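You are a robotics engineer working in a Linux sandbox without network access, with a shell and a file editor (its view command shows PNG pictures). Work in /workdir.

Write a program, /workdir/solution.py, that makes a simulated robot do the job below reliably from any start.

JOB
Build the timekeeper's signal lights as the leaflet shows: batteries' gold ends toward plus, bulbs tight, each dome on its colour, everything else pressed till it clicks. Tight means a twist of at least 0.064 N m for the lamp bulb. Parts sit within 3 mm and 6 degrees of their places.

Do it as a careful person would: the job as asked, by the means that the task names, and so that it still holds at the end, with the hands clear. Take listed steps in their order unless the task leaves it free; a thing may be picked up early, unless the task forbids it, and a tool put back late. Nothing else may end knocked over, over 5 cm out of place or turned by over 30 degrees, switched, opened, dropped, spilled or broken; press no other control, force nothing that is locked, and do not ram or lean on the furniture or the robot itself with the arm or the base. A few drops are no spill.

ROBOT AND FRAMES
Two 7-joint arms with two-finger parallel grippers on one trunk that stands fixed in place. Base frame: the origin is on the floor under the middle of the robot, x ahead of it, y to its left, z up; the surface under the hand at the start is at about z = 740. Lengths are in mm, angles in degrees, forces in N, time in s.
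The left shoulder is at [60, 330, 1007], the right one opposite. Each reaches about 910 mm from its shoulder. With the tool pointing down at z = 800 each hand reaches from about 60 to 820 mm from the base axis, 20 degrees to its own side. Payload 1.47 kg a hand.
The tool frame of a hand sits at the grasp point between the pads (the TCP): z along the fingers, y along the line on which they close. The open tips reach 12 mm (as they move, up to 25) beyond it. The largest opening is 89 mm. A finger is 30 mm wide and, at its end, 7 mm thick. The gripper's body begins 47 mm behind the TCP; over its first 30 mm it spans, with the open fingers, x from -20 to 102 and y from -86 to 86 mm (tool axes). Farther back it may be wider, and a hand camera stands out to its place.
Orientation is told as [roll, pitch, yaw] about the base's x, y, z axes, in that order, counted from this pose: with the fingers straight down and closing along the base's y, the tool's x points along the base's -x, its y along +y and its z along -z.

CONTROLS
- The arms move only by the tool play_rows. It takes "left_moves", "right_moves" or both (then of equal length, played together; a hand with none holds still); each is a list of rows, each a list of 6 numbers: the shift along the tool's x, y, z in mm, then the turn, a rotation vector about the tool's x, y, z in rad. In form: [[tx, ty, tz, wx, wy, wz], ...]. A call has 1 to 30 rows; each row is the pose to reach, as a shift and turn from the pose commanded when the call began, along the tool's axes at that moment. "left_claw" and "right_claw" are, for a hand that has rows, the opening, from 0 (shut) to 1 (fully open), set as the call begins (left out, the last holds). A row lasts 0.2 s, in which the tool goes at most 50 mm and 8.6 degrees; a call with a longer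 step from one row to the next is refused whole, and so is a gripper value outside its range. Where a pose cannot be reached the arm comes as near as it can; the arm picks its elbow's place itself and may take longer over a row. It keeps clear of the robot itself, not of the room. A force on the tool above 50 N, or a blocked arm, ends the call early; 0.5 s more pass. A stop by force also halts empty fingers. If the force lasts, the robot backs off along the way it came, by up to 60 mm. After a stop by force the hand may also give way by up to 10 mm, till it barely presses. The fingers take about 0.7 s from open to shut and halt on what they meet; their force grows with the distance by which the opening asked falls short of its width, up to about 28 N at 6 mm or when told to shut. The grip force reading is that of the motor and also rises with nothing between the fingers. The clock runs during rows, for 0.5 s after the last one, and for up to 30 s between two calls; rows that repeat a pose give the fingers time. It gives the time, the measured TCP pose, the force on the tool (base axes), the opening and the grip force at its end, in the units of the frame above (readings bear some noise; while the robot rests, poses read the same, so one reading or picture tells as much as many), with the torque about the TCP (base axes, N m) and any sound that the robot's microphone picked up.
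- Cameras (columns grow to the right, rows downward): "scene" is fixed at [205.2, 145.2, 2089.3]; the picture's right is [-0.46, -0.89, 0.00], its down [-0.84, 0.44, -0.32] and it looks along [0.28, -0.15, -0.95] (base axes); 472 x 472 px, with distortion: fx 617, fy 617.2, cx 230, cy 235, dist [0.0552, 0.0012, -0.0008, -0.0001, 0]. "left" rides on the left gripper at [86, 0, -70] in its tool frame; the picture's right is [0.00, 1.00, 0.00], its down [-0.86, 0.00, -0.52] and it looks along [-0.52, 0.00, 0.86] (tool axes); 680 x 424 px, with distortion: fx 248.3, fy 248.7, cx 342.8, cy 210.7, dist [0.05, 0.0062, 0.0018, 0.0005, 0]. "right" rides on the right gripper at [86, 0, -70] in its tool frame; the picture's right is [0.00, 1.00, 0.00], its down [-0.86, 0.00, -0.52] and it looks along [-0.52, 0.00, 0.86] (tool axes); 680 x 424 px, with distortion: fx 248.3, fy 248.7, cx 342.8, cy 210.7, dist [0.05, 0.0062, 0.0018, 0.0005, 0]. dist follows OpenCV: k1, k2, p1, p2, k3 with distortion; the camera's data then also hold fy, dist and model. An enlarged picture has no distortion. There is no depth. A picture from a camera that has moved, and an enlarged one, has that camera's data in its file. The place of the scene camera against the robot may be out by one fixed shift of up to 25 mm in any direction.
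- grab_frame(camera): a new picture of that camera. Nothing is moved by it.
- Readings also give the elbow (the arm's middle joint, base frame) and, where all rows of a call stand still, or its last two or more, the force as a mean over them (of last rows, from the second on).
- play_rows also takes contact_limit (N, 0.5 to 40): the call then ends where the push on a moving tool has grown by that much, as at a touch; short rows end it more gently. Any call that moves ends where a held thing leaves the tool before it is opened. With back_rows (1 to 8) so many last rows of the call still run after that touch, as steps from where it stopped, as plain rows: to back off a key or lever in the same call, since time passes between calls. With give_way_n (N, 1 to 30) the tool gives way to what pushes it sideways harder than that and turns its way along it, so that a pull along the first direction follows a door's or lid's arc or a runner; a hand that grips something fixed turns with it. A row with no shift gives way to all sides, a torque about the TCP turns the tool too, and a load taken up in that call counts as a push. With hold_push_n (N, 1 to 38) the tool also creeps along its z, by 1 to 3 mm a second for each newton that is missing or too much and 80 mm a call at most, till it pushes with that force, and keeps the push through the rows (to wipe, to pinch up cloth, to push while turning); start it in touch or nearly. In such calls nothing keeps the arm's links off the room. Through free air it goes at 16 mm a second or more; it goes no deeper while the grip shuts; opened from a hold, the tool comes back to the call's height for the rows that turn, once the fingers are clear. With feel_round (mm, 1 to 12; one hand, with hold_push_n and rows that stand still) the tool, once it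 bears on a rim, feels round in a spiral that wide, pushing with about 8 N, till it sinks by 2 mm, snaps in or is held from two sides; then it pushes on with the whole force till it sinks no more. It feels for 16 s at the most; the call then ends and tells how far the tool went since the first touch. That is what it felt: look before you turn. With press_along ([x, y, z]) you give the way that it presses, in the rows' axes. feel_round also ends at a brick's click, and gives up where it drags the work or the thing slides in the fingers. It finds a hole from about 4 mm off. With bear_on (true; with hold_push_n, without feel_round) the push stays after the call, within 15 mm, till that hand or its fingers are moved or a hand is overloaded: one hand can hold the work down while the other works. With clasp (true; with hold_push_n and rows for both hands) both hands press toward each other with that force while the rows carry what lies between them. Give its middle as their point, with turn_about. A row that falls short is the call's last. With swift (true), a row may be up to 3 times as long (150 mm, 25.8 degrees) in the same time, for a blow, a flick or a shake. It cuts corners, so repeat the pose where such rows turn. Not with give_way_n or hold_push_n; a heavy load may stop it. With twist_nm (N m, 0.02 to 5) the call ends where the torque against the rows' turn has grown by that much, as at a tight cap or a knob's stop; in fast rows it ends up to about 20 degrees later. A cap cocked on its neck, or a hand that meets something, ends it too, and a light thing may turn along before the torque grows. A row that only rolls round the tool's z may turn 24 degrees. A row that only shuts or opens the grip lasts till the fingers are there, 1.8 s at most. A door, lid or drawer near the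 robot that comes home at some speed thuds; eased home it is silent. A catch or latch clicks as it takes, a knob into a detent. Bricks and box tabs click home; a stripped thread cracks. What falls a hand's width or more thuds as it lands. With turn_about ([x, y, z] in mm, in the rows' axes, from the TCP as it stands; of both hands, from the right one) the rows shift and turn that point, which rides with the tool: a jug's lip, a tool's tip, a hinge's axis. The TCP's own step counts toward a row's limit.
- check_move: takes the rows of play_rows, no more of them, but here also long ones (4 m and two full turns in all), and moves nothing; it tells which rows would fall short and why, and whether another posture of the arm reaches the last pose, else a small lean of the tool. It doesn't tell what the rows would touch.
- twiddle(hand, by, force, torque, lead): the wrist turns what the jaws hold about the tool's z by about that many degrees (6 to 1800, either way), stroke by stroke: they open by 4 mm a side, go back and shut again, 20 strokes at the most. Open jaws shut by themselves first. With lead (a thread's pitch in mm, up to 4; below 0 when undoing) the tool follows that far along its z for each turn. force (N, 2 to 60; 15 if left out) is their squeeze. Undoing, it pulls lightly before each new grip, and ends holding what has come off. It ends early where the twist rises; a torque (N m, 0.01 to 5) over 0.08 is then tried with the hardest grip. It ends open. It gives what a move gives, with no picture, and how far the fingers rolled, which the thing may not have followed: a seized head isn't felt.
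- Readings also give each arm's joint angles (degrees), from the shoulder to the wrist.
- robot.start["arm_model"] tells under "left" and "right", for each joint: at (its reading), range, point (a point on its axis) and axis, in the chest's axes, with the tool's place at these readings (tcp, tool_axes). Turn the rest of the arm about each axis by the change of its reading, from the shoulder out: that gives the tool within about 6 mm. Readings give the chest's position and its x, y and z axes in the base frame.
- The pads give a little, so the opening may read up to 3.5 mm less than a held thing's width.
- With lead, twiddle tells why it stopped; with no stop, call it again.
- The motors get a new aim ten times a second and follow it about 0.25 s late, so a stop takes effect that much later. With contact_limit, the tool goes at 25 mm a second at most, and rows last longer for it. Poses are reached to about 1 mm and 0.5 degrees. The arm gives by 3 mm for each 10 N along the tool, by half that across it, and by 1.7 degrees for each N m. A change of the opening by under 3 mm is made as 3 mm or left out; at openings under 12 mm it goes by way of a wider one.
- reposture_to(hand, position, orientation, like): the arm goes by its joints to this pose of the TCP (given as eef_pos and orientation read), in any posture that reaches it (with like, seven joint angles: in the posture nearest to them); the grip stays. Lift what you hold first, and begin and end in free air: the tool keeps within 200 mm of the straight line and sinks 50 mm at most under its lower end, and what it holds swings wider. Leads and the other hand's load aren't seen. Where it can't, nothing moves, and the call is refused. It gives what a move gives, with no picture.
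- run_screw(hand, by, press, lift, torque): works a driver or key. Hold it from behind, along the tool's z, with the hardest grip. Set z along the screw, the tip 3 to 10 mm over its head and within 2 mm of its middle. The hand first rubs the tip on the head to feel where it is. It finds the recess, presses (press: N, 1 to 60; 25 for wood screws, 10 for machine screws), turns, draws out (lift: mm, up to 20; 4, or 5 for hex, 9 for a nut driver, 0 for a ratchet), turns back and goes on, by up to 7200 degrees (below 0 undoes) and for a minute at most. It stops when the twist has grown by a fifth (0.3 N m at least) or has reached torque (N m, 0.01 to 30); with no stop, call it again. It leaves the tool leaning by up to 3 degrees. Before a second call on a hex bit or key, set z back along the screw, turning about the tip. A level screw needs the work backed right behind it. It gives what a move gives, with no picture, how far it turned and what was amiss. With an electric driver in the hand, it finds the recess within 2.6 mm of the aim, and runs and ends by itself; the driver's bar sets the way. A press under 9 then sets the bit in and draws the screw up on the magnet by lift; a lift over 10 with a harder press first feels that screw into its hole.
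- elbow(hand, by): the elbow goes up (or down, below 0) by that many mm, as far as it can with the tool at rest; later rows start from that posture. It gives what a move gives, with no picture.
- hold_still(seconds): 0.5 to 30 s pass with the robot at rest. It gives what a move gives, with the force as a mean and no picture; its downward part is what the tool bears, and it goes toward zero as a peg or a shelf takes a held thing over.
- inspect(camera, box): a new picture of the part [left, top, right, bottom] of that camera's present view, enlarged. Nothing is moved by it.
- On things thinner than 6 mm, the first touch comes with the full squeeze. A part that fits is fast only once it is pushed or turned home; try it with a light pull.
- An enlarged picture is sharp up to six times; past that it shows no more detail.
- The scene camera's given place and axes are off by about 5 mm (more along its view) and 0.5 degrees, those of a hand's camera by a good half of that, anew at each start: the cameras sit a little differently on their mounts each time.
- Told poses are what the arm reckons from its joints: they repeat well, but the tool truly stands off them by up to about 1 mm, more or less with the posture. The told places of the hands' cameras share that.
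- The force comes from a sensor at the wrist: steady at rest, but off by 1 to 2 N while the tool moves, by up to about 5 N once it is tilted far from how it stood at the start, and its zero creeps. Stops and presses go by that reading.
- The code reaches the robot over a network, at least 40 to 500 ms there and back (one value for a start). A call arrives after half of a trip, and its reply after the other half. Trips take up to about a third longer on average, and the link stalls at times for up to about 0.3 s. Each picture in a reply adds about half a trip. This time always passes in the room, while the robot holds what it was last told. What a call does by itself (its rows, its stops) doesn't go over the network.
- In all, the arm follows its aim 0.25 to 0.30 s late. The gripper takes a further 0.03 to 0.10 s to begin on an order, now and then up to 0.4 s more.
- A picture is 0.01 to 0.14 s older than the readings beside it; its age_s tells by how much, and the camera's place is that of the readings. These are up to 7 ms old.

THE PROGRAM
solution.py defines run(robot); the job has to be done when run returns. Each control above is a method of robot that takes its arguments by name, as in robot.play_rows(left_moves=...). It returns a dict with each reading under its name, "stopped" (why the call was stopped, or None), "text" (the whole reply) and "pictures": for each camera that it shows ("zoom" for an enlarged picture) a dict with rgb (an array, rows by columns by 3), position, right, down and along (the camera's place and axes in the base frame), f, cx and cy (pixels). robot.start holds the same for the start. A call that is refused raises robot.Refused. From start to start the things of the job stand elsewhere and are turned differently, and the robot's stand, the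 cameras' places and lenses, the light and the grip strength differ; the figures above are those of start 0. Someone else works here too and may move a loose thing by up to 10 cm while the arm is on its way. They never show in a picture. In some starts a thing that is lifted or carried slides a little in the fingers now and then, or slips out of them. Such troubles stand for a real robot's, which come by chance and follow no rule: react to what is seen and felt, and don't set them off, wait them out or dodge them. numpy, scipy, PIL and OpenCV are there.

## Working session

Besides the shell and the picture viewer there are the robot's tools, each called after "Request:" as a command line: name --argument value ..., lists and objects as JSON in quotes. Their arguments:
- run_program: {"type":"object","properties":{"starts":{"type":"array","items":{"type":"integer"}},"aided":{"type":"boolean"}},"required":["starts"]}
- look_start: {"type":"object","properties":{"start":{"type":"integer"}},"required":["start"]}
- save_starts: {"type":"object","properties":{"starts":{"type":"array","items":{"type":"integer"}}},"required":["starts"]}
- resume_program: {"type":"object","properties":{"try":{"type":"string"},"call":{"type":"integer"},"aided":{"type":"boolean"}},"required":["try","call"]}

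Start 0 reads:
clock: 0.0
left_eef_pos: [444.1, 131.1, 1022.2]
left_orientation: [-0.1, 0.0, -0.1]
left_ft_force: [0.0, 0.0, 0.0]
left_ft_torque: [0.0, 0.0, 0.0]
left_opening: 88.7
left_finger_force: 0.1
left_joint angles: [47.6, -9.3, -18.8, 117.4, -3.1, 71.5, -150.1]
left_elbow: [73.9, 340.2, 1304.0]
right_eef_pos: [419.1, -195.0, 1034.7]
right_orientation: [0.0, 0.1, 0.0]
right_ft_force: [0.0, 0.0, 0.0]
right_ft_torque: [0.0, 0.0, 0.0]
right_opening: 88.7
right_finger_force: 0.0
right_joint angles: [80.5, -30.4, -48.2, 123.4, -22.6, 78.9, -138.9]
right_elbow: [78.9, -453.1, 1277.1]
chest position: [0.1, -0.1, 1007.0]
chest axes: [[1.0, -0.0004, 0.0], [0.0004, 1.0, 0.0], [0.0, 0.0, 1.0]]
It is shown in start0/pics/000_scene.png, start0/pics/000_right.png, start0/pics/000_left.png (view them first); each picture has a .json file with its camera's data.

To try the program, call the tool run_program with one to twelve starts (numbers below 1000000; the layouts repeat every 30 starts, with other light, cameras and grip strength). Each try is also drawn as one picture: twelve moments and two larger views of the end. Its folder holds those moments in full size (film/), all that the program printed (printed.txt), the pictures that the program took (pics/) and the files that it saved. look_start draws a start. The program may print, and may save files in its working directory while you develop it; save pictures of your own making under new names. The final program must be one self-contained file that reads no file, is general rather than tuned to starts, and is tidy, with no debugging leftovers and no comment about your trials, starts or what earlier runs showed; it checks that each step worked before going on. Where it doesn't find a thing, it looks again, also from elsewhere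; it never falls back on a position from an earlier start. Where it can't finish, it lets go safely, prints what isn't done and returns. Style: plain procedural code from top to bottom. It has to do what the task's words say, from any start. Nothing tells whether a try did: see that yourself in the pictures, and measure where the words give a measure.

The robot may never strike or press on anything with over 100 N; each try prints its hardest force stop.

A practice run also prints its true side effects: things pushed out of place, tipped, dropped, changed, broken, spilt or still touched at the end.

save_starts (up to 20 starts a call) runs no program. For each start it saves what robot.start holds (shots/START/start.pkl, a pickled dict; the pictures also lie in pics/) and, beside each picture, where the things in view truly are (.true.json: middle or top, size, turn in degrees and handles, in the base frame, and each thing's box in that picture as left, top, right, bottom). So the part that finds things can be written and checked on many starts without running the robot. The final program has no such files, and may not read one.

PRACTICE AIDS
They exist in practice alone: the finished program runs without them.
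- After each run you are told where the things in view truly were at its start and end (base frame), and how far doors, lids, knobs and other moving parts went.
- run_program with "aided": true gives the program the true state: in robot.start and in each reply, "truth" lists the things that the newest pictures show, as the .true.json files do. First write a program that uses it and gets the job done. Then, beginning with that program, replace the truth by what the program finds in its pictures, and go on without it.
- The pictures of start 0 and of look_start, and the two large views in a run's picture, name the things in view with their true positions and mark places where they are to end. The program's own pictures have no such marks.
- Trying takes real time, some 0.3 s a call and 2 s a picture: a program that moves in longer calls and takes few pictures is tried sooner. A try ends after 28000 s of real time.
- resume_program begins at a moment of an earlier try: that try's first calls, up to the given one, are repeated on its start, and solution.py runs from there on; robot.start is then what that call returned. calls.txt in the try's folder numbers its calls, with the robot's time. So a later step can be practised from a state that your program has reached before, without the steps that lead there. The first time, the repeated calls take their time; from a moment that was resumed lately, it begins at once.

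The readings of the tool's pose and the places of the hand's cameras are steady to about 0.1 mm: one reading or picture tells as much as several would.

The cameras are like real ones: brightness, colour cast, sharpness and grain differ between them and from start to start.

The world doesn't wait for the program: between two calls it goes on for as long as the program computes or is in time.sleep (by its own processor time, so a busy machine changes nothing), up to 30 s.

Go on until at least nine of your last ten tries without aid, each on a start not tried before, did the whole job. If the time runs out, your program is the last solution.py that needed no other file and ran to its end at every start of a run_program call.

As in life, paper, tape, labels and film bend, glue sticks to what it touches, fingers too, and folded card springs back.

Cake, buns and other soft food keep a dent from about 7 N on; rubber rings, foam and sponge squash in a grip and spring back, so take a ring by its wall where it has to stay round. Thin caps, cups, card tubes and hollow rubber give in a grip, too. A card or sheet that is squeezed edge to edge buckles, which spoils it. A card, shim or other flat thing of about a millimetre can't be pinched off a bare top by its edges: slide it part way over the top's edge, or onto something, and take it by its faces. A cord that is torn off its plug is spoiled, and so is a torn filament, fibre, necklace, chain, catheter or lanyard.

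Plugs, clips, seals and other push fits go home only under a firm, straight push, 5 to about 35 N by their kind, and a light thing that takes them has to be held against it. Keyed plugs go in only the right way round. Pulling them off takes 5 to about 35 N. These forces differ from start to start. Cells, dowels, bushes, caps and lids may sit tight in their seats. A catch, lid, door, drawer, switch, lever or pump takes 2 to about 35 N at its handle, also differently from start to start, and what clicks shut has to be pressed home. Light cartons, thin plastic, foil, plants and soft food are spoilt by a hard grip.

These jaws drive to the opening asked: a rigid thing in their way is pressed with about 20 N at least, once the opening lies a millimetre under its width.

```bash
cd /workdir; ls -laR . | head -50; cat start0/pics/*.json; nproc; free -g; python3 -c "import cv2, scipy, numpy; print(cv2.__version__, scipy.__version__, numpy.__version__)"
```

```text
.:
total 16
drwxr-xr-x  4 agent agent 4096 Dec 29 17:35 .
drwxr-xr-x 22 root  root  4096 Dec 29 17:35 ..
drwxr-xr-x  2 agent agent 4096 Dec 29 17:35 pics
drwxr-xr-x  3 agent agent 4096 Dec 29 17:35 start0

./pics:
total 8
drwxr-xr-x 2 agent agent 4096 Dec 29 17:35 .
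drwxr-xr-x 4 agent agent 4096 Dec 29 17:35 ..

./start0:
total 12
drwxr-xr-x 3 agent agent 4096 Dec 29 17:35 .
drwxr-xr-x 4 agent agent 4096 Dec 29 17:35 ..
drwxr-xr-x 2 agent agent 4096 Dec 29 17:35 pics

./start0/pics:
total 1144
drwxr-xr-x 2 agent agent   4096 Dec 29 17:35 .
drwxr-xr-x 3 agent agent   4096 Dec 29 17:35 ..
-rw-r--r-- 1 agent agent    270 Jan  1  1970 000_left.json
-rw-r--r-- 1 agent agent 406739 Jan  1  1970 000_left.png
-rw-r--r-- 1 agent agent    270 Jan  1  1970 000_right.json
-rw-r--r-- 1 agent agent 408080 Jan  1  1970 000_right.png
-rw-r--r-- 1 agent agent    274 Jan  1  1970 000_scene.json
-rw-r--r-- 1 agent agent 327847 Jan  1  1970 000_scene.png
{"position": [357.6, 130.6, 1092.4], "right": [-0.0002, 1.0, -0.0015], "down": [0.8561, 0.0009, 0.5168], "along": [0.5168, -0.0012, -0.8561], "f": 248.3, "cx": 342.8, "cy": 210.7, "fy": 248.7, "dist": [0.05, 0.0062, 0.0018, 0.0005, 0], "model": "radial", "age_s": 0.093}{"position": [332.6, -194.8, 1104.6], "right": [-0.0026, 1.0, -0.0006], "down": [0.8564, 0.0025, 0.5162], "along": [0.5162, 0.0008, -0.8564], "f": 248.3, "cx": 342.8, "cy": 210.7, "fy": 248.7, "dist": [0.05, 0.0062, 0.0018, 0.0005, 0], "model": "radial", "age_s": 0.091}{"position": [205.2, 145.2, 2089.3], "right": [-0.4633, -0.8862, 0.0], "down": [-0.8393, 0.4387, -0.3212], "along": [0.2846, -0.1488, -0.947], "f": 617.0, "cx": 230.0, "cy": 235.0, "fy": 617.2, "dist": [0.0552, 0.0012, -0.0008, -0.0001, 0], "model": "radial", "age_s": 0.09}2
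               total        used        free      shared  buff/cache   available
Mem:               3           0           3           0           0           3
Swap:              0           0           0
4.12.0 1.16.1 2.3.5
```

View /workdir/start0/pics/000_scene.png

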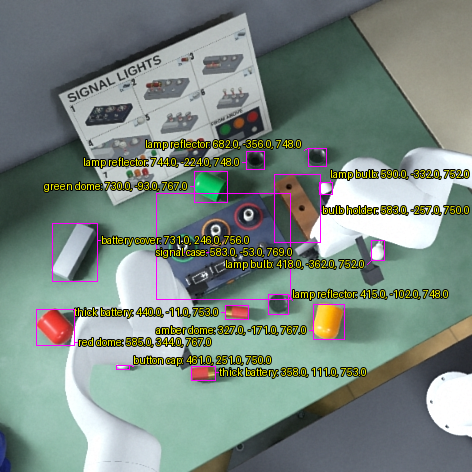

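View /workdir/start0/pics/000_left.png

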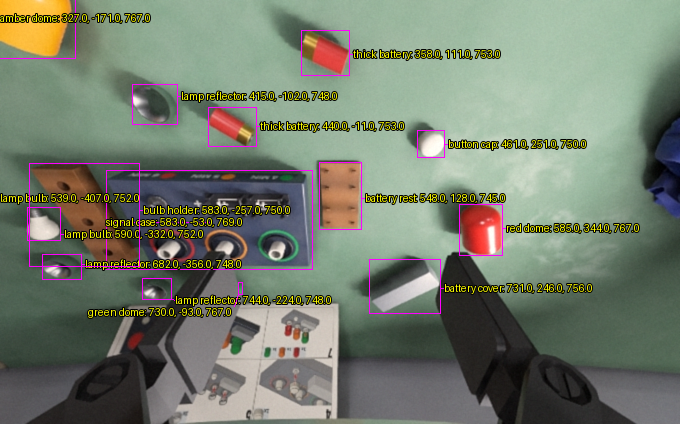

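View /workdir/start0/pics/000_right.png

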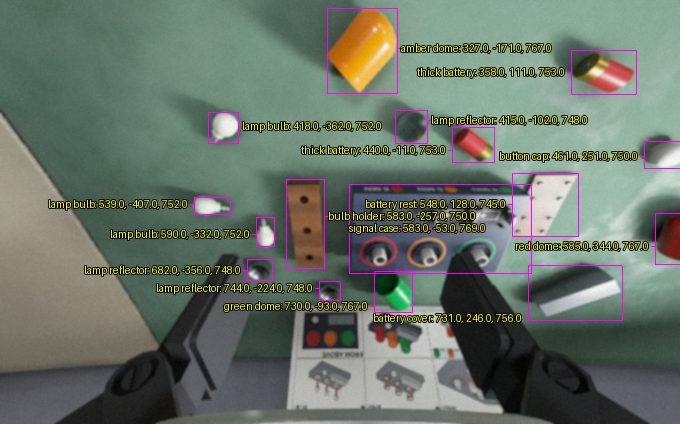

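Request:
save_starts --starts '[0,1,2,3,4,5,6,7,8,9,10,11,12,13,14]'

```text
shots/0: start.pkl, pics/000_scene.true.json, pics/000_right.true.json, pics/000_left.true.json
shots/1: start.pkl, pics/000_scene.true.json, pics/000_right.true.json, pics/000_left.true.json
shots/2: start.pkl, pics/000_scene.true.json, pics/000_right.true.json, pics/000_left.true.json
shots/3: start.pkl, pics/000_scene.true.json, pics/000_right.true.json, pics/000_left.true.json
shots/4: start.pkl, pics/000_scene.true.json, pics/000_right.true.json, pics/000_left.true.json
shots/5: start.pkl, pics/000_scene.true.json, pics/000_right.true.json, pics/000_left.true.json
shots/6: start.pkl, pics/000_scene.true.json, pics/000_right.true.json, pics/000_left.true.json
shots/7: start.pkl, pics/000_scene.true.json, pics/000_right.true.json, pics/000_left.true.json
shots/8: start.pkl, pics/000_scene.true.json, pics/000_right.true.json, pics/000_left.true.json
shots/9: start.pkl, pics/000_scene.true.json, pics/000_right.true.json, pics/000_left.true.json
shots/10: start.pkl, pics/000_scene.true.json, pics/000_right.true.json, pics/000_left.true.json
shots/11: start.pkl, pics/000_scene.true.json, pics/000_right.true.json, pics/000_left.true.json
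shots/12: start.pkl, pics/000_scene.true.json, pics/000_right.true.json, pics/000_left.true.json
shots/13: start.pkl, pics/000_scene.true.json, pics/000_right.true.json, pics/000_left.true.json
shots/14: start.pkl, pics/000_scene.true.json, pics/000_right.true.json, pics/000_left.true.json
```

Request:
save_starts --starts '[15,16,17,18,19,20,21,22,23,24,25,26,27,28,29]'

```text
shots/15: start.pkl, pics/000_scene.true.json, pics/000_right.true.json, pics/000_left.true.json
shots/16: start.pkl, pics/000_scene.true.json, pics/000_right.true.json, pics/000_left.true.json
shots/17: start.pkl, pics/000_scene.true.json, pics/000_right.true.json, pics/000_left.true.json
shots/18: start.pkl, pics/000_scene.true.json, pics/000_right.true.json, pics/000_left.true.json
shots/19: start.pkl, pics/000_scene.true.json, pics/000_right.true.json, pics/000_left.true.json
shots/20: start.pkl, pics/000_scene.true.json, pics/000_right.true.json, pics/000_left.true.json
shots/21: start.pkl, pics/000_scene.true.json, pics/000_right.true.json, pics/000_left.true.json
shots/22: start.pkl, pics/000_scene.true.json, pics/000_right.true.json, pics/000_left.true.json
shots/23: start.pkl, pics/000_scene.true.json, pics/000_right.true.json, pics/000_left.true.json
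shots/24: start.pkl, pics/000_scene.true.json, pics/000_right.true.json, pics/000_left.true.json
shots/25: start.pkl, pics/000_scene.true.json, pics/000_right.true.json, pics/000_left.true.json
shots/26: start.pkl, pics/000_scene.true.json, pics/000_right.true.json, pics/000_left.true.json
shots/27: start.pkl, pics/000_scene.true.json, pics/000_right.true.json, pics/000_left.true.json
shots/28: start.pkl, pics/000_scene.true.json, pics/000_right.true.json, pics/000_left.true.json
shots/29: start.pkl, pics/000_scene.true.json, pics/000_right.true.json, pics/000_left.true.json
```

```bash
cd /workdir; ls shots/0 shots/0/pics; cat shots/0/pics/000_scene.true.json; python3 -c "
import pickle
s=pickle.load(open('shots/0/start.pkl','rb'))
for k,v in s.items():
    if k=='pictures':
        for c,p in v.items():
            print(c,{a:(b if a!='rgb' else b.shape) for a,b in p.items()})
    else: print(k,v)
"
```

```text
shots/0:
pics
start.pkl

shots/0/pics:
000_left.json
000_left.png
000_left.true.json
000_right.json
000_right.png
000_right.true.json
000_scene.json
000_scene.png
000_scene.true.json
{"time_s": 0.0, "things": [{"name": "signal case", "centre": [583.0, -53.0, 769.0], "size": [260.0, 156.0, 58.0], "yaw": -91.0, "tilt": 0, "foot_top_z": [740.0, 798.0], "box": [156, 193, 290, 299]}, {"name": "lamp reflector", "centre": [682.0, -356.0, 748.0], "size": [41.0, 41.0, 16.0], "yaw": 145.0, "tilt": 0, "foot_top_z": [740.0, 756.0], "box": [308, 148, 326, 166]}, {"name": "lamp reflector", "centre": [415.0, -102.0, 748.0], "size": [41.0, 41.0, 16.0], "yaw": 172.0, "tilt": 0, "foot_top_z": [740.0, 756.0], "box": [268, 294, 288, 314]}, {"name": "lamp reflector", "centre": [744.0, -224.0, 748.0], "size": [41.0, 41.0, 16.0], "yaw": 76.0, "tilt": 0, "foot_top_z": [740.0, 756.0],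 "box": [246, 151, 264, 169]}, {"name": "thick battery", "centre": [440.0, -11.0, 753.0], "size": [50.0, 26.0, 26.0], "yaw": 57.0, "tilt": 0, "foot_top_z": [740.0, 765.0], "box": [225, 305, 248, 319]}, {"name": "thick battery", "centre": [358.0, 111.0, 753.0], "size": [50.0, 26.0, 26.0], "yaw": -111.0, "tilt": 0, "foot_top_z": [740.0, 765.0], "box": [191, 366, 215, 380]}, {"name": "battery cover", "centre": [731.0, 246.0, 756.0], "size": [123.0, 41.0, 33.0], "yaw": -51.0, "tilt": 0, "foot_top_z": [740.0, 773.0], "box": [52, 223, 97, 281]}, {"name": "lamp bulb", "centre": [418.0, -362.0, 752.0], "size": [28.0, 28.0, 52.0], "yaw": -90.0, "tilt": 76, "foot_top_z": [729.0, 774.0], "box": [371, 240, 384, 260]}, {"name": "lamp bulb", "centre": [539.0, -407.0, 752.0], "size": [28.0, 28.0, 52.0], "yaw": 72.0, "tilt": 76, "foot_top_z": [732.0, 772.0]}, {"name": "lamp bulb", "centre": [590.0, -332.0, 752.0], "size": [28.0, 28.0, 52.0], "yaw": -179.0, "tilt": 76, "foot_top_z": [732.0, 772.0], "box": [319, 182, 332, 194]}, {"name": "green dome", "centre": [730.0, -93.0, 767.0], "size": [54.0, 54.0, 67.0], "yaw": -145.0, "tilt": 90, "foot_top_z": [740.0, 794.0], "box": [194, 171, 227, 202]}, {"name": "amber dome", "centre": [327.0, -171.0, 767.0], "size": [54.0, 54.0, 67.0], "yaw": -44.0, "tilt": 90, "foot_top_z": [740.0, 794.0], "box": [313, 304, 344, 339]}, {"name": "red dome", "centre": [585.0, 344.0, 767.0], "size": [54.0, 54.0, 67.0], "yaw": 18.0, "tilt": 90, "foot_top_z": [740.0, 794.0], "box": [36, 309, 74, 345]}, {"name": "button cap", "centre": [461.0, 251.0, 750.0], "size": [32.0, 32.0, 20.0], "yaw": 151.0, "tilt": 0, "foot_top_z": [740.0, 759.0], "box": [116, 365, 129, 369]}, {"name": "battery rest", "centre": [548.0, 128.0, 745.0], "size": [60.0, 116.0, 10.0], "yaw": -90.0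, "tilt": 0, "foot_top_z": [740.0, 750.0]}, {"name": "bulb holder", "centre": [583.0, -257.0, 750.0], "size": [50.0, 170.0, 20.0], "yaw": -90.0, "tilt": 0, "foot_top_z": [740.0, 760.0], "box": [274, 174, 320, 242]}]}stopped None
text clock: 0.0
left_eef_pos: [444.1, 131.1, 1022.2]
left_orientation: [-0.1, 0.0, -0.1]
left_ft_force: [0.0, 0.0, 0.0]
left_ft_torque: [0.0, 0.0, 0.0]
left_opening: 88.7
left_finger_force: 0.1
left_joint angles: [47.6, -9.3, -18.8, 117.4, -3.1, 71.5, -150.1]
left_elbow: [73.9, 340.2, 1304.0]
right_eef_pos: [419.1, -195.0, 1034.7]
right_orientation: [0.0, 0.1, 0.0]
right_ft_force: [0.0, 0.0, 0.0]
right_ft_torque: [0.0, 0.0, 0.0]
right_opening: 88.7
right_finger_force: 0.0
right_joint angles: [80.5, -30.4, -48.2, 123.4, -22.6, 78.9, -138.9]
right_elbow: [78.9, -453.1, 1277.1]
chest position: [0.1, -0.1, 1007.0]
chest axes: [[1.0, -0.0004, 0.0], [0.0004, 1.0, 0.0], [0.0, 0.0, 1.0]]
clock 0.0
left_eef_pos [444.1, 131.1, 1022.2]
left_orientation [-0.1, 0.0, -0.1]
left_ft_force [0.0, 0.0, 0.0]
left_ft_torque [0.0, 0.0, 0.0]
left_opening 88.7
left_finger_force 0.1
left_joint angles [47.6, -9.3, -18.8, 117.4, -3.1, 71.5, -150.1]
left_elbow [73.9, 340.2, 1304.0]
right_eef_pos [419.1, -195.0, 1034.7]
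right_orientation [0.0, 0.1, 0.0]
right_ft_force [0.0, 0.0, 0.0]
right_ft_torque [0.0, 0.0, 0.0]
right_opening 88.7
right_finger_force 0.0
right_joint angles [80.5, -30.4, -48.2, 123.4, -22.6, 78.9, -138.9]
right_elbow [78.9, -453.1, 1277.1]
chest position [0.1, -0.1, 1007.0]
chest axes [[1.0, -0.0004, 0.0], [0.0004, 1.0, 0.0], [0.0, 0.0, 1.0]]
scene {'position': array([ 205.2,  145.2, 2089.3]), 'right': array([-0.4633, -0.8862,  0.    ]), 'down': array([-0.8393,  0.4387, -0.3212]), 'along': array([ 0.2846, -0.1488, -0.947 ]), 'f': 617.0, 'cx': 230.0, 'cy': 235.0, 'fy': 617.2, 'dist': array([ 0.0552,  0.0012, -0.0008, -0.0001,  0.    ]), 'model': 'radial', 'age_s': 0.09, 'rgb': (472, 472, 3)}
right {'position': array([ 332.6, -194.8, 1104.6]), 'right': array([-2.6e-03,  1.0e+00, -6.0e-04]), 'down': array([0.8564, 0.0025, 0.5162]), 'along': array([ 5.162e-01,  8.000e-04, -8.564e-01]), 'f': 248.3, 'cx': 342.8, 'cy': 210.7, 'fy': 248.7, 'dist': array([0.05  , 0.0062, 0.0018, 0.0005, 0.    ]), 'model': 'radial', 'age_s': 0.091, 'rgb': (424, 680, 3)}
left {'position': array([ 357.6,  130.6, 1092.4]), 'right': array([-2.0e-04,  1.0e+00, -1.5e-03]), 'down': array([0.8561, 0.0009, 0.5168]), 'along': array([ 0.5168, -0.0012, -0.8561]), 'f': 248.3, 'cx': 342.8, 'cy': 210.7, 'fy': 248.7, 'dist': array([0.05  , 0.0062, 0.0018, 0.0005, 0.    ]), 'model': 'radial', 'age_s': 0.093, 'rgb': (424, 680, 3)}
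arm_model {'left': {'at': [47.56, -9.34, -18.83, 117.38, -3.1, 71.49, -150.1], 'range': [[-175.0, 175.0], [-116.0, 118.0], [-175.0, 175.0], [-3.0, 181.0], [-175.0, 175.0], [-95.0, 178.0], [-175.0, 175.0]], 'point': [[60.0, 330.0, 0.0], [60.0, 330.0, 0.0], [27.9, 365.1, 289.1], [73.5, 340.3, 297.2], [378.3, 169.5, 261.8], [378.3, 169.5, 261.8], [444.1, 131.5, 164.9]], 'axis': [[0.0, 0.0, -1.0], [0.738, 0.6748, 0.0], [0.1095, -0.1198, -0.9867], [0.4837, 0.8737, -0.0524], [-0.8214, 0.4738, 0.3174], [0.4993, 0.8664, -0.0011], [0.0004, 0.001, 1.0]], 'slides': [False, False, False, False, False, False, False], 'tcp': [444.0, 131.3, 15.1], 'tool_axes': [[-1.0, 0.0009, 0.0004], [0.0009, 1.0, -0.001], [-0.0004, -0.001, -1.0]]}, 'right': {'at': [80.54, -30.38, -48.18, 123.38, -22.55, 78.91, -138.89], 'range': [[-175.0, 175.0], [-116.0, 118.0], [-175.0, 175.0], [-3.0, 181.0], [-175.0, 175.0], [-95.0, 178.0], [-175.0, 175.0]], 'point': [[60.0, -330.0, 0.0], [60.0, -330.0, 0.0], [35.7, -476.2, 252.8], [79.2, -452.8, 270.5], [362.1, -244.8, 274.5], [362.1, -244.8, 274.5], [419.2, -194.8, 177.5]], 'axis': [[0.0, 0.0, 1.0], [-0.9864, 0.1643, 0.0], [-0.0831, -0.4988, 0.8627], [-0.5521, 0.7437, 0.3769], [0.7385, 0.6461, -0.1931], [-0.6584, 0.7527, 0.0006], [-0.001, -0.0001, -1.0]], 'slides': [False, False, False, False, False, False, False], 'tcp': [419.1, -194.8, 27.7], 'tool_axes': [[-1.0, -0.0012, 0.001], [-0.0012, 1.0, -0.0001], [-0.001, -0.0001, -1.0]]}}
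```

```bash
cd /workdir; cat > /tmp/lay.py <<'E'
import json,glob,pickle
for s in range(30):
    T={}
    for c in ['scene','left','right']:
        for t in json.load(open(f'shots/{s}/pics/000_{c}.true.json'))['things']:
            T[(t['name'],tuple(t['centre']))]=t
    st=pickle.load(open(f'shots/{s}/start.pkl','rb'))
    print('---',s,len(T),st['left_eef_pos'],st['right_eef_pos'],st['chest position'], st['pictures']['scene']['position'])
    if s<6:
      for k,t in sorted(T.items()):
        print('  ',t['name'],t['centre'],t['size'],t['yaw'],t['tilt'],t['foot_top_z'], {a:b for a,b in t.items() if a not in ('name','centre','size','yaw','tilt','foot_top_z','box')})
    else:
      for k,t in sorted(T.items()):
        if t['name'] in ('signal case','battery rest','bulb holder'): print('  ',t['name'],t['centre'],t['size'],t['yaw'],t['tilt'],t['foot_top_z'])
E
python3 /tmp/lay.py
```

```text
--- 0 16 [444.1, 131.1, 1022.2] [419.1, -195.0, 1034.7] [0.1, -0.1, 1007.0] [ 205.2  145.2 2089.3]
   amber dome [327.0, -171.0, 767.0] [54.0, 54.0, 67.0] -44.0 90 [740.0, 794.0] {}
   battery cover [731.0, 246.0, 756.0] [123.0, 41.0, 33.0] -51.0 0 [740.0, 773.0] {}
   battery rest [548.0, 128.0, 745.0] [60.0, 116.0, 10.0] -90.0 0 [740.0, 750.0] {}
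   bulb holder [583.0, -257.0, 750.0] [50.0, 170.0, 20.0] -90.0 0 [740.0, 760.0] {}
   button cap [461.0, 251.0, 750.0] [32.0, 32.0, 20.0] 151.0 0 [740.0, 759.0] {}
   green dome [730.0, -93.0, 767.0] [54.0, 54.0, 67.0] -145.0 90 [740.0, 794.0] {}
   lamp bulb [418.0, -362.0, 752.0] [28.0, 28.0, 52.0] -90.0 76 [729.0, 774.0] {}
   lamp bulb [539.0, -407.0, 752.0] [28.0, 28.0, 52.0] 72.0 76 [732.0, 772.0] {}
   lamp bulb [590.0, -332.0, 752.0] [28.0, 28.0, 52.0] -179.0 76 [732.0, 772.0] {}
   lamp reflector [415.0, -102.0, 748.0] [41.0, 41.0, 16.0] 172.0 0 [740.0, 756.0] {}
   lamp reflector [682.0, -356.0, 748.0] [41.0, 41.0, 16.0] 145.0 0 [740.0, 756.0] {}
   lamp reflector [744.0, -224.0, 748.0] [41.0, 41.0, 16.0] 76.0 0 [740.0, 756.0] {}
   red dome [585.0, 344.0, 767.0] [54.0, 54.0, 67.0] 18.0 90 [740.0, 794.0] {}
   signal case [583.0, -53.0, 769.0] [260.0, 156.0, 58.0] -91.0 0 [740.0, 798.0] {}
   thick battery [358.0, 111.0, 753.0] [50.0, 26.0, 26.0] -111.0 0 [740.0, 765.0] {}
   thick battery [440.0, -11.0, 753.0] [50.0, 26.0, 26.0] 57.0 0 [740.0, 765.0] {}
--- 1 16 [368.1, 132.8, 1076.8] [403.3, -227.6, 1056.9] [-0.1, -0.0, 1007.1] [ 385.   116.8 1786.2]
   amber dome [789.0, -289.0, 767.0] [54.0, 54.0, 67.0] 44.0 90 [740.0, 794.0] {}
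   battery cover [781.0, 193.0, 756.0] [123.0, 41.0, 33.0] -81.0 0 [740.0, 773.0] {}
   battery rest [609.0, 186.0, 745.0] [60.0, 116.0, 10.0] -101.0 0 [740.0, 750.0] {}
   bulb holder [633.0, -207.0, 750.0] [50.0, 170.0, 20.0] -90.0 0 [740.0, 760.0] {}
   button cap [461.0, 178.0, 750.0] [32.0, 32.0, 20.0] 120.0 0 [740.0, 759.0] {}
   green dome [792.0, 19.0, 767.0] [54.0, 54.0, 67.0] -10.0 90 [740.0, 794.0] {}
   lamp bulb [423.0, -329.0, 752.0] [28.0, 28.0, 52.0] -61.0 76 [729.0, 774.0] {}
   lamp bulb [487.0, -170.0, 752.0] [28.0, 28.0, 52.0] -40.0 76 [732.0, 772.0] {}
   lamp bulb [629.0, -281.0, 752.0] [28.0, 28.0, 52.0] -156.0 76 [732.0, 772.0] {}
   lamp reflector [354.0, -168.0, 748.0] [41.0, 41.0, 16.0] 118.0 0 [740.0, 756.0] {}
   lamp reflector [506.0, -322.0, 748.0] [41.0, 41.0, 16.0] 177.0 0 [740.0, 756.0] {}
   lamp reflector [573.0, -413.0, 748.0] [41.0, 41.0, 16.0] 38.0 0 [740.0, 756.0] {}
   red dome [669.0, 342.0, 767.0] [54.0, 54.0, 67.0] -47.0 90 [740.0, 794.0] {}
   signal case [593.0, -37.0, 769.0] [260.0, 156.0, 58.0] 176.0 0 [740.0, 798.0] {}
   thick battery [393.0, -2.0, 753.0] [50.0, 26.0, 26.0] -27.0 0 [740.0, 765.0] {}
   thick battery [657.0, 126.0, 755.0] [50.0, 26.0, 26.0] -72.0 7 [739.0, 771.0] {}
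--- 2 16 [399.6, 233.5, 1065.7] [448.4, -114.8, 1048.0] [0.0, -0.1, 1007.0] [ 315.1 -184.2 1756. ]
   amber dome [709.0, 58.0, 773.0] [54.0, 54.0, 67.0] -165.0 0 [740.0, 807.0] {}
   battery cover [494.0, 471.0, 756.0] [123.0, 41.0, 33.0] -168.0 0 [740.0, 773.0] {}
   battery rest [556.0, 346.0, 745.0] [60.0, 116.0, 10.0] -93.0 0 [740.0, 750.0] {}
   bulb holder [583.0, -57.0, 750.0] [50.0, 170.0, 20.0] -90.0 0 [740.0, 760.0] {}
   button cap [380.0, 307.0, 750.0] [32.0, 32.0, 20.0] -15.0 0 [740.0, 759.0] {}
   green dome [720.0, 155.0, 767.0] [54.0, 54.0, 67.0] -2.0 90 [740.0, 794.0] {}
   lamp bulb [418.0, 71.0, 752.0] [28.0, 28.0, 52.0] 130.0 76 [732.0, 772.0] {}
   lamp bulb [580.0, -140.0, 752.0] [28.0, 28.0, 52.0] 35.0 76 [732.0, 772.0] {}
   lamp bulb [727.0, -77.0, 752.0] [28.0, 28.0, 52.0] 171.0 76 [732.0, 772.0] {}
   lamp reflector [385.0, -41.0, 748.0] [41.0, 41.0, 16.0] -87.0 0 [740.0, 756.0] {}
   lamp reflector [579.0, -271.0, 748.0] [41.0, 41.0, 16.0] 75.0 0 [740.0, 756.0] {}
   lamp reflector [675.0, -198.0, 748.0] [41.0, 41.0, 16.0] 174.0 0 [740.0, 756.0] {}
   red dome [714.0, 249.0, 767.0] [54.0, 54.0, 67.0] 117.0 90 [740.0, 794.0] {}
   signal case [573.0, 133.0, 769.0] [260.0, 156.0, 58.0] -90.0 0 [740.0, 798.0] {}
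   thick battery [430.0, 161.0, 753.0] [50.0, 26.0, 26.0] 88.0 0 [740.0, 765.0] {}
   thick battery [630.0, 319.0, 756.0] [50.0, 26.0, 26.0] -179.0 7 [740.0, 772.0] {}
--- 3 16 [476.9, 260.1, 1005.3] [365.7, -139.7, 1085.3] [0.0, -0.1, 1007.1] [ 390.8  340.9 1767.1]
   amber dome [773.0, -177.0, 767.0] [54.0, 54.0, 67.0] -77.0 90 [740.0, 794.0] {}
   battery cover [677.0, 397.0, 756.0] [123.0, 41.0, 33.0] 168.0 0 [740.0, 773.0] {}
   battery rest [598.0, 178.0, 745.0] [60.0, 116.0, 10.0] -90.0 0 [740.0, 750.0] {}
   bulb holder [633.0, -207.0, 750.0] [50.0, 170.0, 20.0] -90.0 0 [740.0, 760.0] {}
   button cap [548.0, 269.0, 750.0] [32.0, 32.0, 20.0] -10.0 0 [740.0, 759.0] {}
   green dome [781.0, -69.0, 773.0] [54.0, 54.0, 67.0] -172.0 0 [740.0, 807.0] {}
   lamp bulb [446.0, -169.0, 752.0] [28.0, 28.0, 52.0] -96.0 76 [732.0, 772.0] {}
   lamp bulb [684.0, -267.0, 752.0] [28.0, 28.0, 52.0] 55.0 76 [732.0, 772.0] {}
   lamp bulb [786.0, 14.0, 752.0] [28.0, 28.0, 52.0] -18.0 76 [732.0, 772.0] {}
   lamp reflector [471.0, -256.0, 748.0] [41.0, 41.0, 16.0] 44.0 0 [740.0, 756.0] {}
   lamp reflector [543.0, -277.0, 748.0] [41.0, 41.0, 16.0] 153.0 0 [740.0, 756.0] {}
   lamp reflector [758.0, -350.0, 748.0] [41.0, 41.0, 16.0] -101.0 0 [740.0, 756.0] {}
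   red dome [752.0, 320.0, 767.0] [54.0, 54.0, 67.0] 4.0 90 [740.0, 794.0] {}
   signal case [607.0, -18.0, 769.0] [260.0, 156.0, 58.0] -84.0 0 [740.0, 798.0] {}
   thick battery [459.0, 31.0, 753.0] [50.0, 26.0, 26.0] -65.0 0 [740.0, 765.0] {}
   thick battery [761.0, 160.0, 753.0] [50.0, 26.0, 26.0] 13.0 0 [740.0, 765.0] {}
--- 4 16 [431.7, 166.7, 1047.5] [361.9, -149.8, 1087.8] [0.0, 0.1, 1006.9] [ 295.3  229.7 1804.4]
   amber dome [765.0, -228.0, 767.0] [54.0, 54.0, 67.0] 172.0 90 [740.0, 794.0] {}
   battery cover [426.0, 422.0, 756.0] [123.0, 41.0, 33.0] 147.0 0 [740.0, 773.0] {}
   battery rest [548.0, 228.0, 745.0] [60.0, 116.0, 10.0] -90.0 0 [740.0, 750.0] {}
   bulb holder [583.0, -157.0, 750.0] [50.0, 170.0, 20.0] -90.0 0 [740.0, 760.0] {}
   button cap [358.0, 77.0, 750.0] [32.0, 32.0, 20.0] 15.0 0 [740.0, 759.0] {}
   green dome [716.0, 202.0, 767.0] [54.0, 54.0, 67.0] 119.0 90 [740.0, 794.0] {}
   lamp bulb [383.0, -4.0, 752.0] [28.0, 28.0, 52.0] -21.0 76 [732.0, 772.0] {}
   lamp bulb [413.0, -69.0, 752.0] [28.0, 28.0, 52.0] 118.0 76 [729.0, 774.0] {}
   lamp bulb [455.0, -97.0, 752.0] [28.0, 28.0, 52.0] 94.0 76 [732.0, 772.0] {}
   lamp reflector [480.0, -239.0, 748.0] [41.0, 41.0, 16.0] 176.0 0 [740.0, 756.0] {}
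   lamp reflector [516.0, -323.0, 748.0] [41.0, 41.0, 16.0] 139.0 0 [740.0, 756.0] {}
   lamp reflector [595.0, -341.0, 748.0] [41.0, 41.0, 16.0] 66.0 0 [740.0, 756.0] {}
   red dome [727.0, 11.0, 767.0] [54.0, 54.0, 67.0] 115.0 90 [740.0, 794.0] {}
   signal case [572.0, 19.0, 769.0] [260.0, 156.0, 58.0] -92.0 0 [740.0, 798.0] {}
   thick battery [363.0, 184.0, 753.0] [50.0, 26.0, 26.0] -115.0 0 [740.0, 765.0] {}
   thick battery [674.0, 282.0, 753.0] [50.0, 26.0, 26.0] 2.0 0 [740.0, 765.0] {}
--- 5 16 [414.9, 206.7, 1033.0] [368.6, -133.4, 1100.2] [-0.0, -0.1, 1007.0] [ 130.2  241.9 2095.4]
   amber dome [726.0, -173.0, 767.0] [54.0, 54.0, 67.0] -51.0 90 [740.0, 794.0] {}
   battery cover [687.0, 381.0, 756.0] [123.0, 41.0, 33.0] 81.0 0 [740.0, 773.0] {}
   battery rest [548.0, 228.0, 745.0] [60.0, 116.0, 10.0] -90.0 0 [740.0, 750.0] {}
   bulb holder [583.0, -157.0, 750.0] [50.0, 170.0, 20.0] -90.0 0 [740.0, 760.0] {}
   button cap [742.0, 243.0, 750.0] [32.0, 32.0, 20.0] 144.0 0 [740.0, 759.0] {}
   green dome [383.0, 194.0, 767.0] [54.0, 54.0, 67.0] 109.0 90 [740.0, 794.0] {}
   lamp bulb [401.0, -336.0, 752.0] [28.0, 28.0, 52.0] 155.0 76 [729.0, 774.0] {}
   lamp bulb [417.0, -105.0, 752.0] [28.0, 28.0, 52.0] -111.0 76 [732.0, 772.0] {}
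   lamp bulb [723.0, -70.0, 752.0] [28.0, 28.0, 52.0] 156.0 76 [732.0, 772.0] {}
   lamp reflector [291.0, -133.0, 748.0] [41.0, 41.0, 16.0] -138.0 0 [740.0, 756.0] {}
   lamp reflector [537.0, -254.0, 748.0] [41.0, 41.0, 16.0] 9.0 0 [740.0, 756.0] {}
   lamp reflector [624.0, -316.0, 748.0] [41.0, 41.0, 16.0] 172.0 0 [740.0, 756.0] {}
   red dome [721.0, 4.0, 767.0] [54.0, 54.0, 67.0] -161.0 90 [740.0, 794.0] {}
   signal case [580.0, 44.0, 769.0] [260.0, 156.0, 58.0] -88.0 0 [740.0, 798.0] {}
   thick battery [502.0, 348.0, 753.0] [50.0, 26.0, 26.0] 87.0 0 [740.0, 765.0] {}
   thick battery [663.0, 230.0, 753.0] [50.0, 26.0, 26.0] -34.0 0 [740.0, 765.0] {}
--- 6 16 [465.5, 270.1, 1007.6] [386.1, -66.7, 1076.8] [-0.0, -0.0, 1006.8] [ 273.5  329.1 1738.6]
   battery rest [548.0, 328.0, 745.0] [60.0, 116.0, 10.0] -90.0 0 [740.0, 750.0]
   bulb holder [583.0, -57.0, 750.0] [50.0, 170.0, 20.0] -90.0 0 [740.0, 760.0]
   signal case [596.0, 138.0, 769.0] [260.0, 156.0, 58.0] -92.0 0 [740.0, 798.0]
--- 7 16 [362.5, 147.6, 1081.6] [403.8, -226.0, 1045.2] [-0.1, -0.1, 1006.9] [ 383.6  167.  1768.6]
   battery rest [598.0, 178.0, 745.0] [60.0, 116.0, 10.0] -90.0 0 [740.0, 750.0]
   bulb holder [633.0, -207.0, 750.0] [50.0, 170.0, 20.0] -90.0 0 [740.0, 760.0]
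   signal case [598.0, 1.0, 769.0] [260.0, 156.0, 58.0] -90.0 0 [740.0, 798.0]
--- 8 16 [497.0, 376.2, 1072.1] [452.7, -96.9, 1024.3] [-0.1, 0.0, 1006.9] [ 396.6   -4.2 1823. ]
   battery rest [598.0, 328.0, 745.0] [60.0, 116.0, 10.0] -90.0 0 [740.0, 750.0]
   bulb holder [633.0, -57.0, 750.0] [50.0, 170.0, 20.0] -90.0 0 [740.0, 760.0]
   signal case [562.0, 177.0, 769.0] [260.0, 156.0, 58.0] -178.0 0 [740.0, 798.0]
--- 9 16 [410.2, 214.6, 1052.0] [437.2, -152.9, 1029.6] [0.0, 0.1, 1007.2] [ 322.3  209.2 2129.8]
   battery rest [648.0, 278.0, 745.0] [60.0, 116.0, 10.0] -90.0 0 [740.0, 750.0]
   bulb holder [683.0, -107.0, 750.0] [50.0, 170.0, 20.0] -90.0 0 [740.0, 760.0]
   signal case [673.0, 83.0, 769.0] [260.0, 156.0, 58.0] -90.0 0 [740.0, 798.0]
--- 10 16 [413.5, 208.2, 1051.1] [378.4, -102.2, 1074.8] [-0.1, 0.1, 1007.0] [ 356.3  175.1 1729. ]
   battery rest [548.0, 228.0, 745.0] [60.0, 116.0, 10.0] -90.0 0 [740.0, 750.0]
   bulb holder [583.0, -157.0, 750.0] [50.0, 170.0, 20.0] -90.0 0 [740.0, 760.0]
   signal case [590.0, 42.0, 769.0] [260.0, 156.0, 58.0] -91.0 0 [740.0, 798.0]
--- 11 16 [457.2, 318.2, 1045.8] [383.3, -80.0, 1063.4] [0.0, 0.0, 1007.2] [ 416.6 -182.2 1788.2]
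   battery rest [609.0, 260.0, 745.0] [60.0, 116.0, 10.0] -71.0 0 [740.0, 750.0]
   bulb holder [633.0, -157.0, 750.0] [50.0, 170.0, 20.0] -90.0 0 [740.0, 760.0]
   signal case [638.0, 43.0, 769.0] [260.0, 156.0, 58.0] -91.0 0 [740.0, 798.0]
--- 12 16 [430.4, 170.1, 1060.2] [492.1, -244.5, 1004.0] [-0.4, 0.1, 1007.0] [ 352.3   29.1 1736.3]
   battery rest [548.0, 178.0, 745.0] [60.0, 116.0, 10.0] -90.0 0 [740.0, 750.0]
   bulb holder [583.0, -207.0, 750.0] [50.0, 170.0, 20.0] -90.0 0 [740.0, 760.0]
   signal case [573.0, -17.0, 769.0] [260.0, 156.0, 58.0] -90.0 0 [740.0, 798.0]
--- 13 16 [424.1, 184.1, 1076.2] [425.3, -183.2, 1017.5] [0.1, -0.1, 1007.0] [ 405.6   50.9 1804.2]
   battery rest [598.0, 128.0, 745.0] [60.0, 116.0, 10.0] -90.0 0 [740.0, 750.0]
   bulb holder [633.0, -257.0, 750.0] [50.0, 170.0, 20.0] -90.0 0 [740.0, 760.0]
   signal case [623.0, -67.0, 769.0] [260.0, 156.0, 58.0] -90.0 0 [740.0, 798.0]
--- 14 16 [382.6, 83.8, 1074.9] [411.3, -212.3, 1072.3] [0.1, -0.0, 1006.8] [ 345.7   33.5 1855.3]
   battery rest [548.0, 178.0, 745.0] [60.0, 116.0, 10.0] -90.0 0 [740.0, 750.0]
   bulb holder [583.0, -207.0, 750.0] [50.0, 170.0, 20.0] -90.0 0 [740.0, 760.0]
   signal case [584.0, -25.0, 769.0] [260.0, 156.0, 58.0] -89.0 0 [740.0, 798.0]
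--- 15 16 [437.9, 150.6, 1053.9] [413.3, -209.7, 1043.7] [0.1, 0.0, 1006.9] [ 170.4  211.6 2069.1]
   battery rest [548.0, 128.0, 745.0] [60.0, 116.0, 10.0] -90.0 0 [740.0, 750.0]
   bulb holder [583.0, -257.0, 750.0] [50.0, 170.0, 20.0] -90.0 0 [740.0, 760.0]
   signal case [573.0, -67.0, 769.0] [260.0, 156.0, 58.0] -90.0 0 [740.0, 798.0]
--- 16 16 [368.3, 132.8, 1074.7] [431.8, -165.4, 1010.5] [-0.0, -0.0, 1007.2] [ 385.   -89.6 1849. ]
   battery rest [598.0, 178.0, 745.0] [60.0, 116.0, 10.0] -90.0 0 [740.0, 750.0]
   bulb holder [633.0, -207.0, 750.0] [50.0, 170.0, 20.0] -90.0 0 [740.0, 760.0]
   signal case [623.0, -17.0, 769.0] [260.0, 156.0, 58.0] -90.0 0 [740.0, 798.0]
--- 17 16 [382.9, 83.7, 1074.6] [409.2, -216.3, 1061.5] [0.1, 0.0, 1006.9] [ 270.   556.9 1545.4]
   battery rest [548.0, 128.0, 745.0] [60.0, 116.0, 10.0] -90.0 0 [740.0, 750.0]
   bulb holder [583.0, -257.0, 750.0] [50.0, 170.0, 20.0] -90.0 0 [740.0, 760.0]
   signal case [574.0, -67.0, 769.0] [260.0, 156.0, 58.0] -89.0 0 [740.0, 798.0]
--- 18 16 [423.2, 186.9, 1040.5] [421.8, -190.3, 1065.3] [0.0, -0.1, 1007.0] [ 186.7  309.3 2083.8]
   battery rest [548.0, 128.0, 745.0] [60.0, 116.0, 10.0] -90.0 0 [740.0, 750.0]
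   bulb holder [583.0, -257.0, 750.0] [50.0, 170.0, 20.0] -90.0 0 [740.0, 760.0]
   signal case [428.0, -68.0, 769.0] [260.0, 156.0, 58.0] -86.0 0 [740.0, 798.0]
--- 19 16 [431.6, 166.9, 1030.7] [546.9, -251.8, 994.8] [-0.1, 0.1, 1006.8] [  -9.7  858.9 1513.9]
   battery rest [548.0, 228.0, 745.0] [60.0, 116.0, 10.0] -90.0 0 [740.0, 750.0]
   bulb holder [583.0, -157.0, 750.0] [50.0, 170.0, 20.0] -90.0 0 [740.0, 760.0]
   signal case [573.0, 33.0, 769.0] [260.0, 156.0, 58.0] -90.0 0 [740.0, 798.0]
--- 20 16 [392.6, 245.5, 1101.3] [451.0, -104.9, 1055.0] [0.1, -0.1, 1007.2] [ 104.2  272.6 2064.3]
   battery rest [548.0, 278.0, 745.0] [60.0, 116.0, 10.0] -90.0 0 [740.0, 750.0]
   bulb holder [583.0, -107.0, 750.0] [50.0, 170.0, 20.0] -90.0 0 [740.0, 760.0]
   signal case [580.0, 89.0, 769.0] [260.0, 156.0, 58.0] -92.0 0 [740.0, 798.0]
--- 21 16 [543.0, 358.0, 1023.8] [488.1, -84.7, 1053.3] [-0.0, -0.1, 1007.0] [ 397.1   40.2 1805.3]
   battery rest [648.0, 328.0, 745.0] [60.0, 116.0, 10.0] -90.0 0 [740.0, 750.0]
   bulb holder [683.0, -57.0, 750.0] [50.0, 170.0, 20.0] -90.0 0 [740.0, 760.0]
   signal case [670.0, 121.0, 769.0] [260.0, 156.0, 58.0] -88.0 0 [740.0, 798.0]
--- 22 16 [446.5, 121.3, 1038.4] [421.5, -190.7, 1016.1] [0.0, -0.1, 1006.9] [ 321.6  159.7 1850.7]
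   battery rest [498.0, 166.0, 745.0] [60.0, 116.0, 10.0] -88.0 0 [740.0, 750.0]
   bulb holder [583.0, -257.0, 750.0] [50.0, 170.0, 20.0] -90.0 0 [740.0, 760.0]
   signal case [573.0, -67.0, 769.0] [260.0, 156.0, 58.0] -90.0 0 [740.0, 798.0]
--- 23 16 [422.9, 186.9, 1054.9] [361.8, -150.0, 1084.6] [0.1, -0.1, 1006.9] [ 240.2  231.9 1764.7]
   battery rest [548.0, 278.0, 745.0] [60.0, 116.0, 10.0] -90.0 0 [740.0, 750.0]
   bulb holder [583.0, -107.0, 750.0] [50.0, 170.0, 20.0] -90.0 0 [740.0, 760.0]
   signal case [586.0, 70.0, 769.0] [260.0, 156.0, 58.0] -87.0 0 [740.0, 798.0]
--- 24 16 [437.3, 152.1, 1013.0] [412.4, -210.5, 1094.0] [0.0, -0.1, 1006.9] [ 359.7 -149.8 1821.9]
   battery rest [548.0, 128.0, 745.0] [60.0, 116.0, 10.0] -90.0 0 [740.0, 750.0]
   bulb holder [583.0, -257.0, 750.0] [50.0, 170.0, 20.0] -90.0 0 [740.0, 760.0]
   signal case [573.0, -67.0, 769.0] [260.0, 156.0, 58.0] -90.0 0 [740.0, 798.0]
--- 25 16 [430.3, 169.0, 1069.4] [427.8, -250.2, 1017.7] [0.2, 0.1, 1007.0] [ 349.7   83.1 1774.6]
   battery rest [548.0, 228.0, 745.0] [60.0, 116.0, 10.0] -90.0 0 [740.0, 750.0]
   bulb holder [583.0, -157.0, 750.0] [50.0, 170.0, 20.0] -90.0 0 [740.0, 760.0]
   signal case [576.0, 30.0, 769.0] [260.0, 156.0, 58.0] -90.0 0 [740.0, 798.0]
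--- 26 16 [437.6, 149.8, 1028.8] [385.0, -255.9, 1080.2] [-0.0, -0.0, 1007.2] [ 104.2  205.7 2084.5]
   battery rest [548.0, 128.0, 745.0] [60.0, 116.0, 10.0] -90.0 0 [740.0, 750.0]
   bulb holder [583.0, -257.0, 750.0] [50.0, 170.0, 20.0] -90.0 0 [740.0, 760.0]
   signal case [573.0, -67.0, 769.0] [260.0, 156.0, 58.0] -90.0 0 [740.0, 798.0]
--- 27 16 [414.0, 206.7, 1033.7] [553.9, -235.6, 992.3] [-0.0, -0.1, 1007.1] [ 266.   684.9 1446.1]
   battery rest [548.0, 228.0, 745.0] [60.0, 116.0, 10.0] -90.0 0 [740.0, 750.0]
   bulb holder [583.0, -157.0, 750.0] [50.0, 170.0, 20.0] -90.0 0 [740.0, 760.0]
   signal case [573.0, 33.0, 769.0] [260.0, 156.0, 58.0] -90.0 0 [740.0, 798.0]
--- 28 16 [354.3, 167.0, 1100.8] [440.7, -141.3, 999.3] [-0.1, 0.3, 1007.0] [ 369.7   87.5 1819.2]
   battery rest [579.0, 216.0, 745.0] [60.0, 116.0, 10.0] -90.0 0 [740.0, 750.0]
   bulb holder [583.0, -157.0, 750.0] [50.0, 170.0, 20.0] -90.0 0 [740.0, 760.0]
   signal case [523.0, 64.0, 769.0] [260.0, 156.0, 58.0] -8.0 0 [740.0, 798.0]
--- 29 16 [565.2, 319.7, 994.8] [451.1, -667.1, 1001.5] [0.1, -0.0, 1006.9] [ 321.7 -431.7 1874. ]
   battery rest [598.0, 278.0, 745.0] [60.0, 116.0, 10.0] -90.0 0 [740.0, 750.0]
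   signal case [580.0, 49.0, 769.0] [260.0, 156.0, 58.0] 1.0 0 [740.0, 798.0]
```

```bash
cd /workdir; python3 -c "
from PIL import Image
W=Image.new('RGB',(472*4,472*3))
for s in range(12):
    W.paste(Image.open(f'shots/{s}/pics/000_scene.png'),((s%4)*472,(s//4)*472))
W.save('/tmp/m.png')
"
```

```text
(no output)
```

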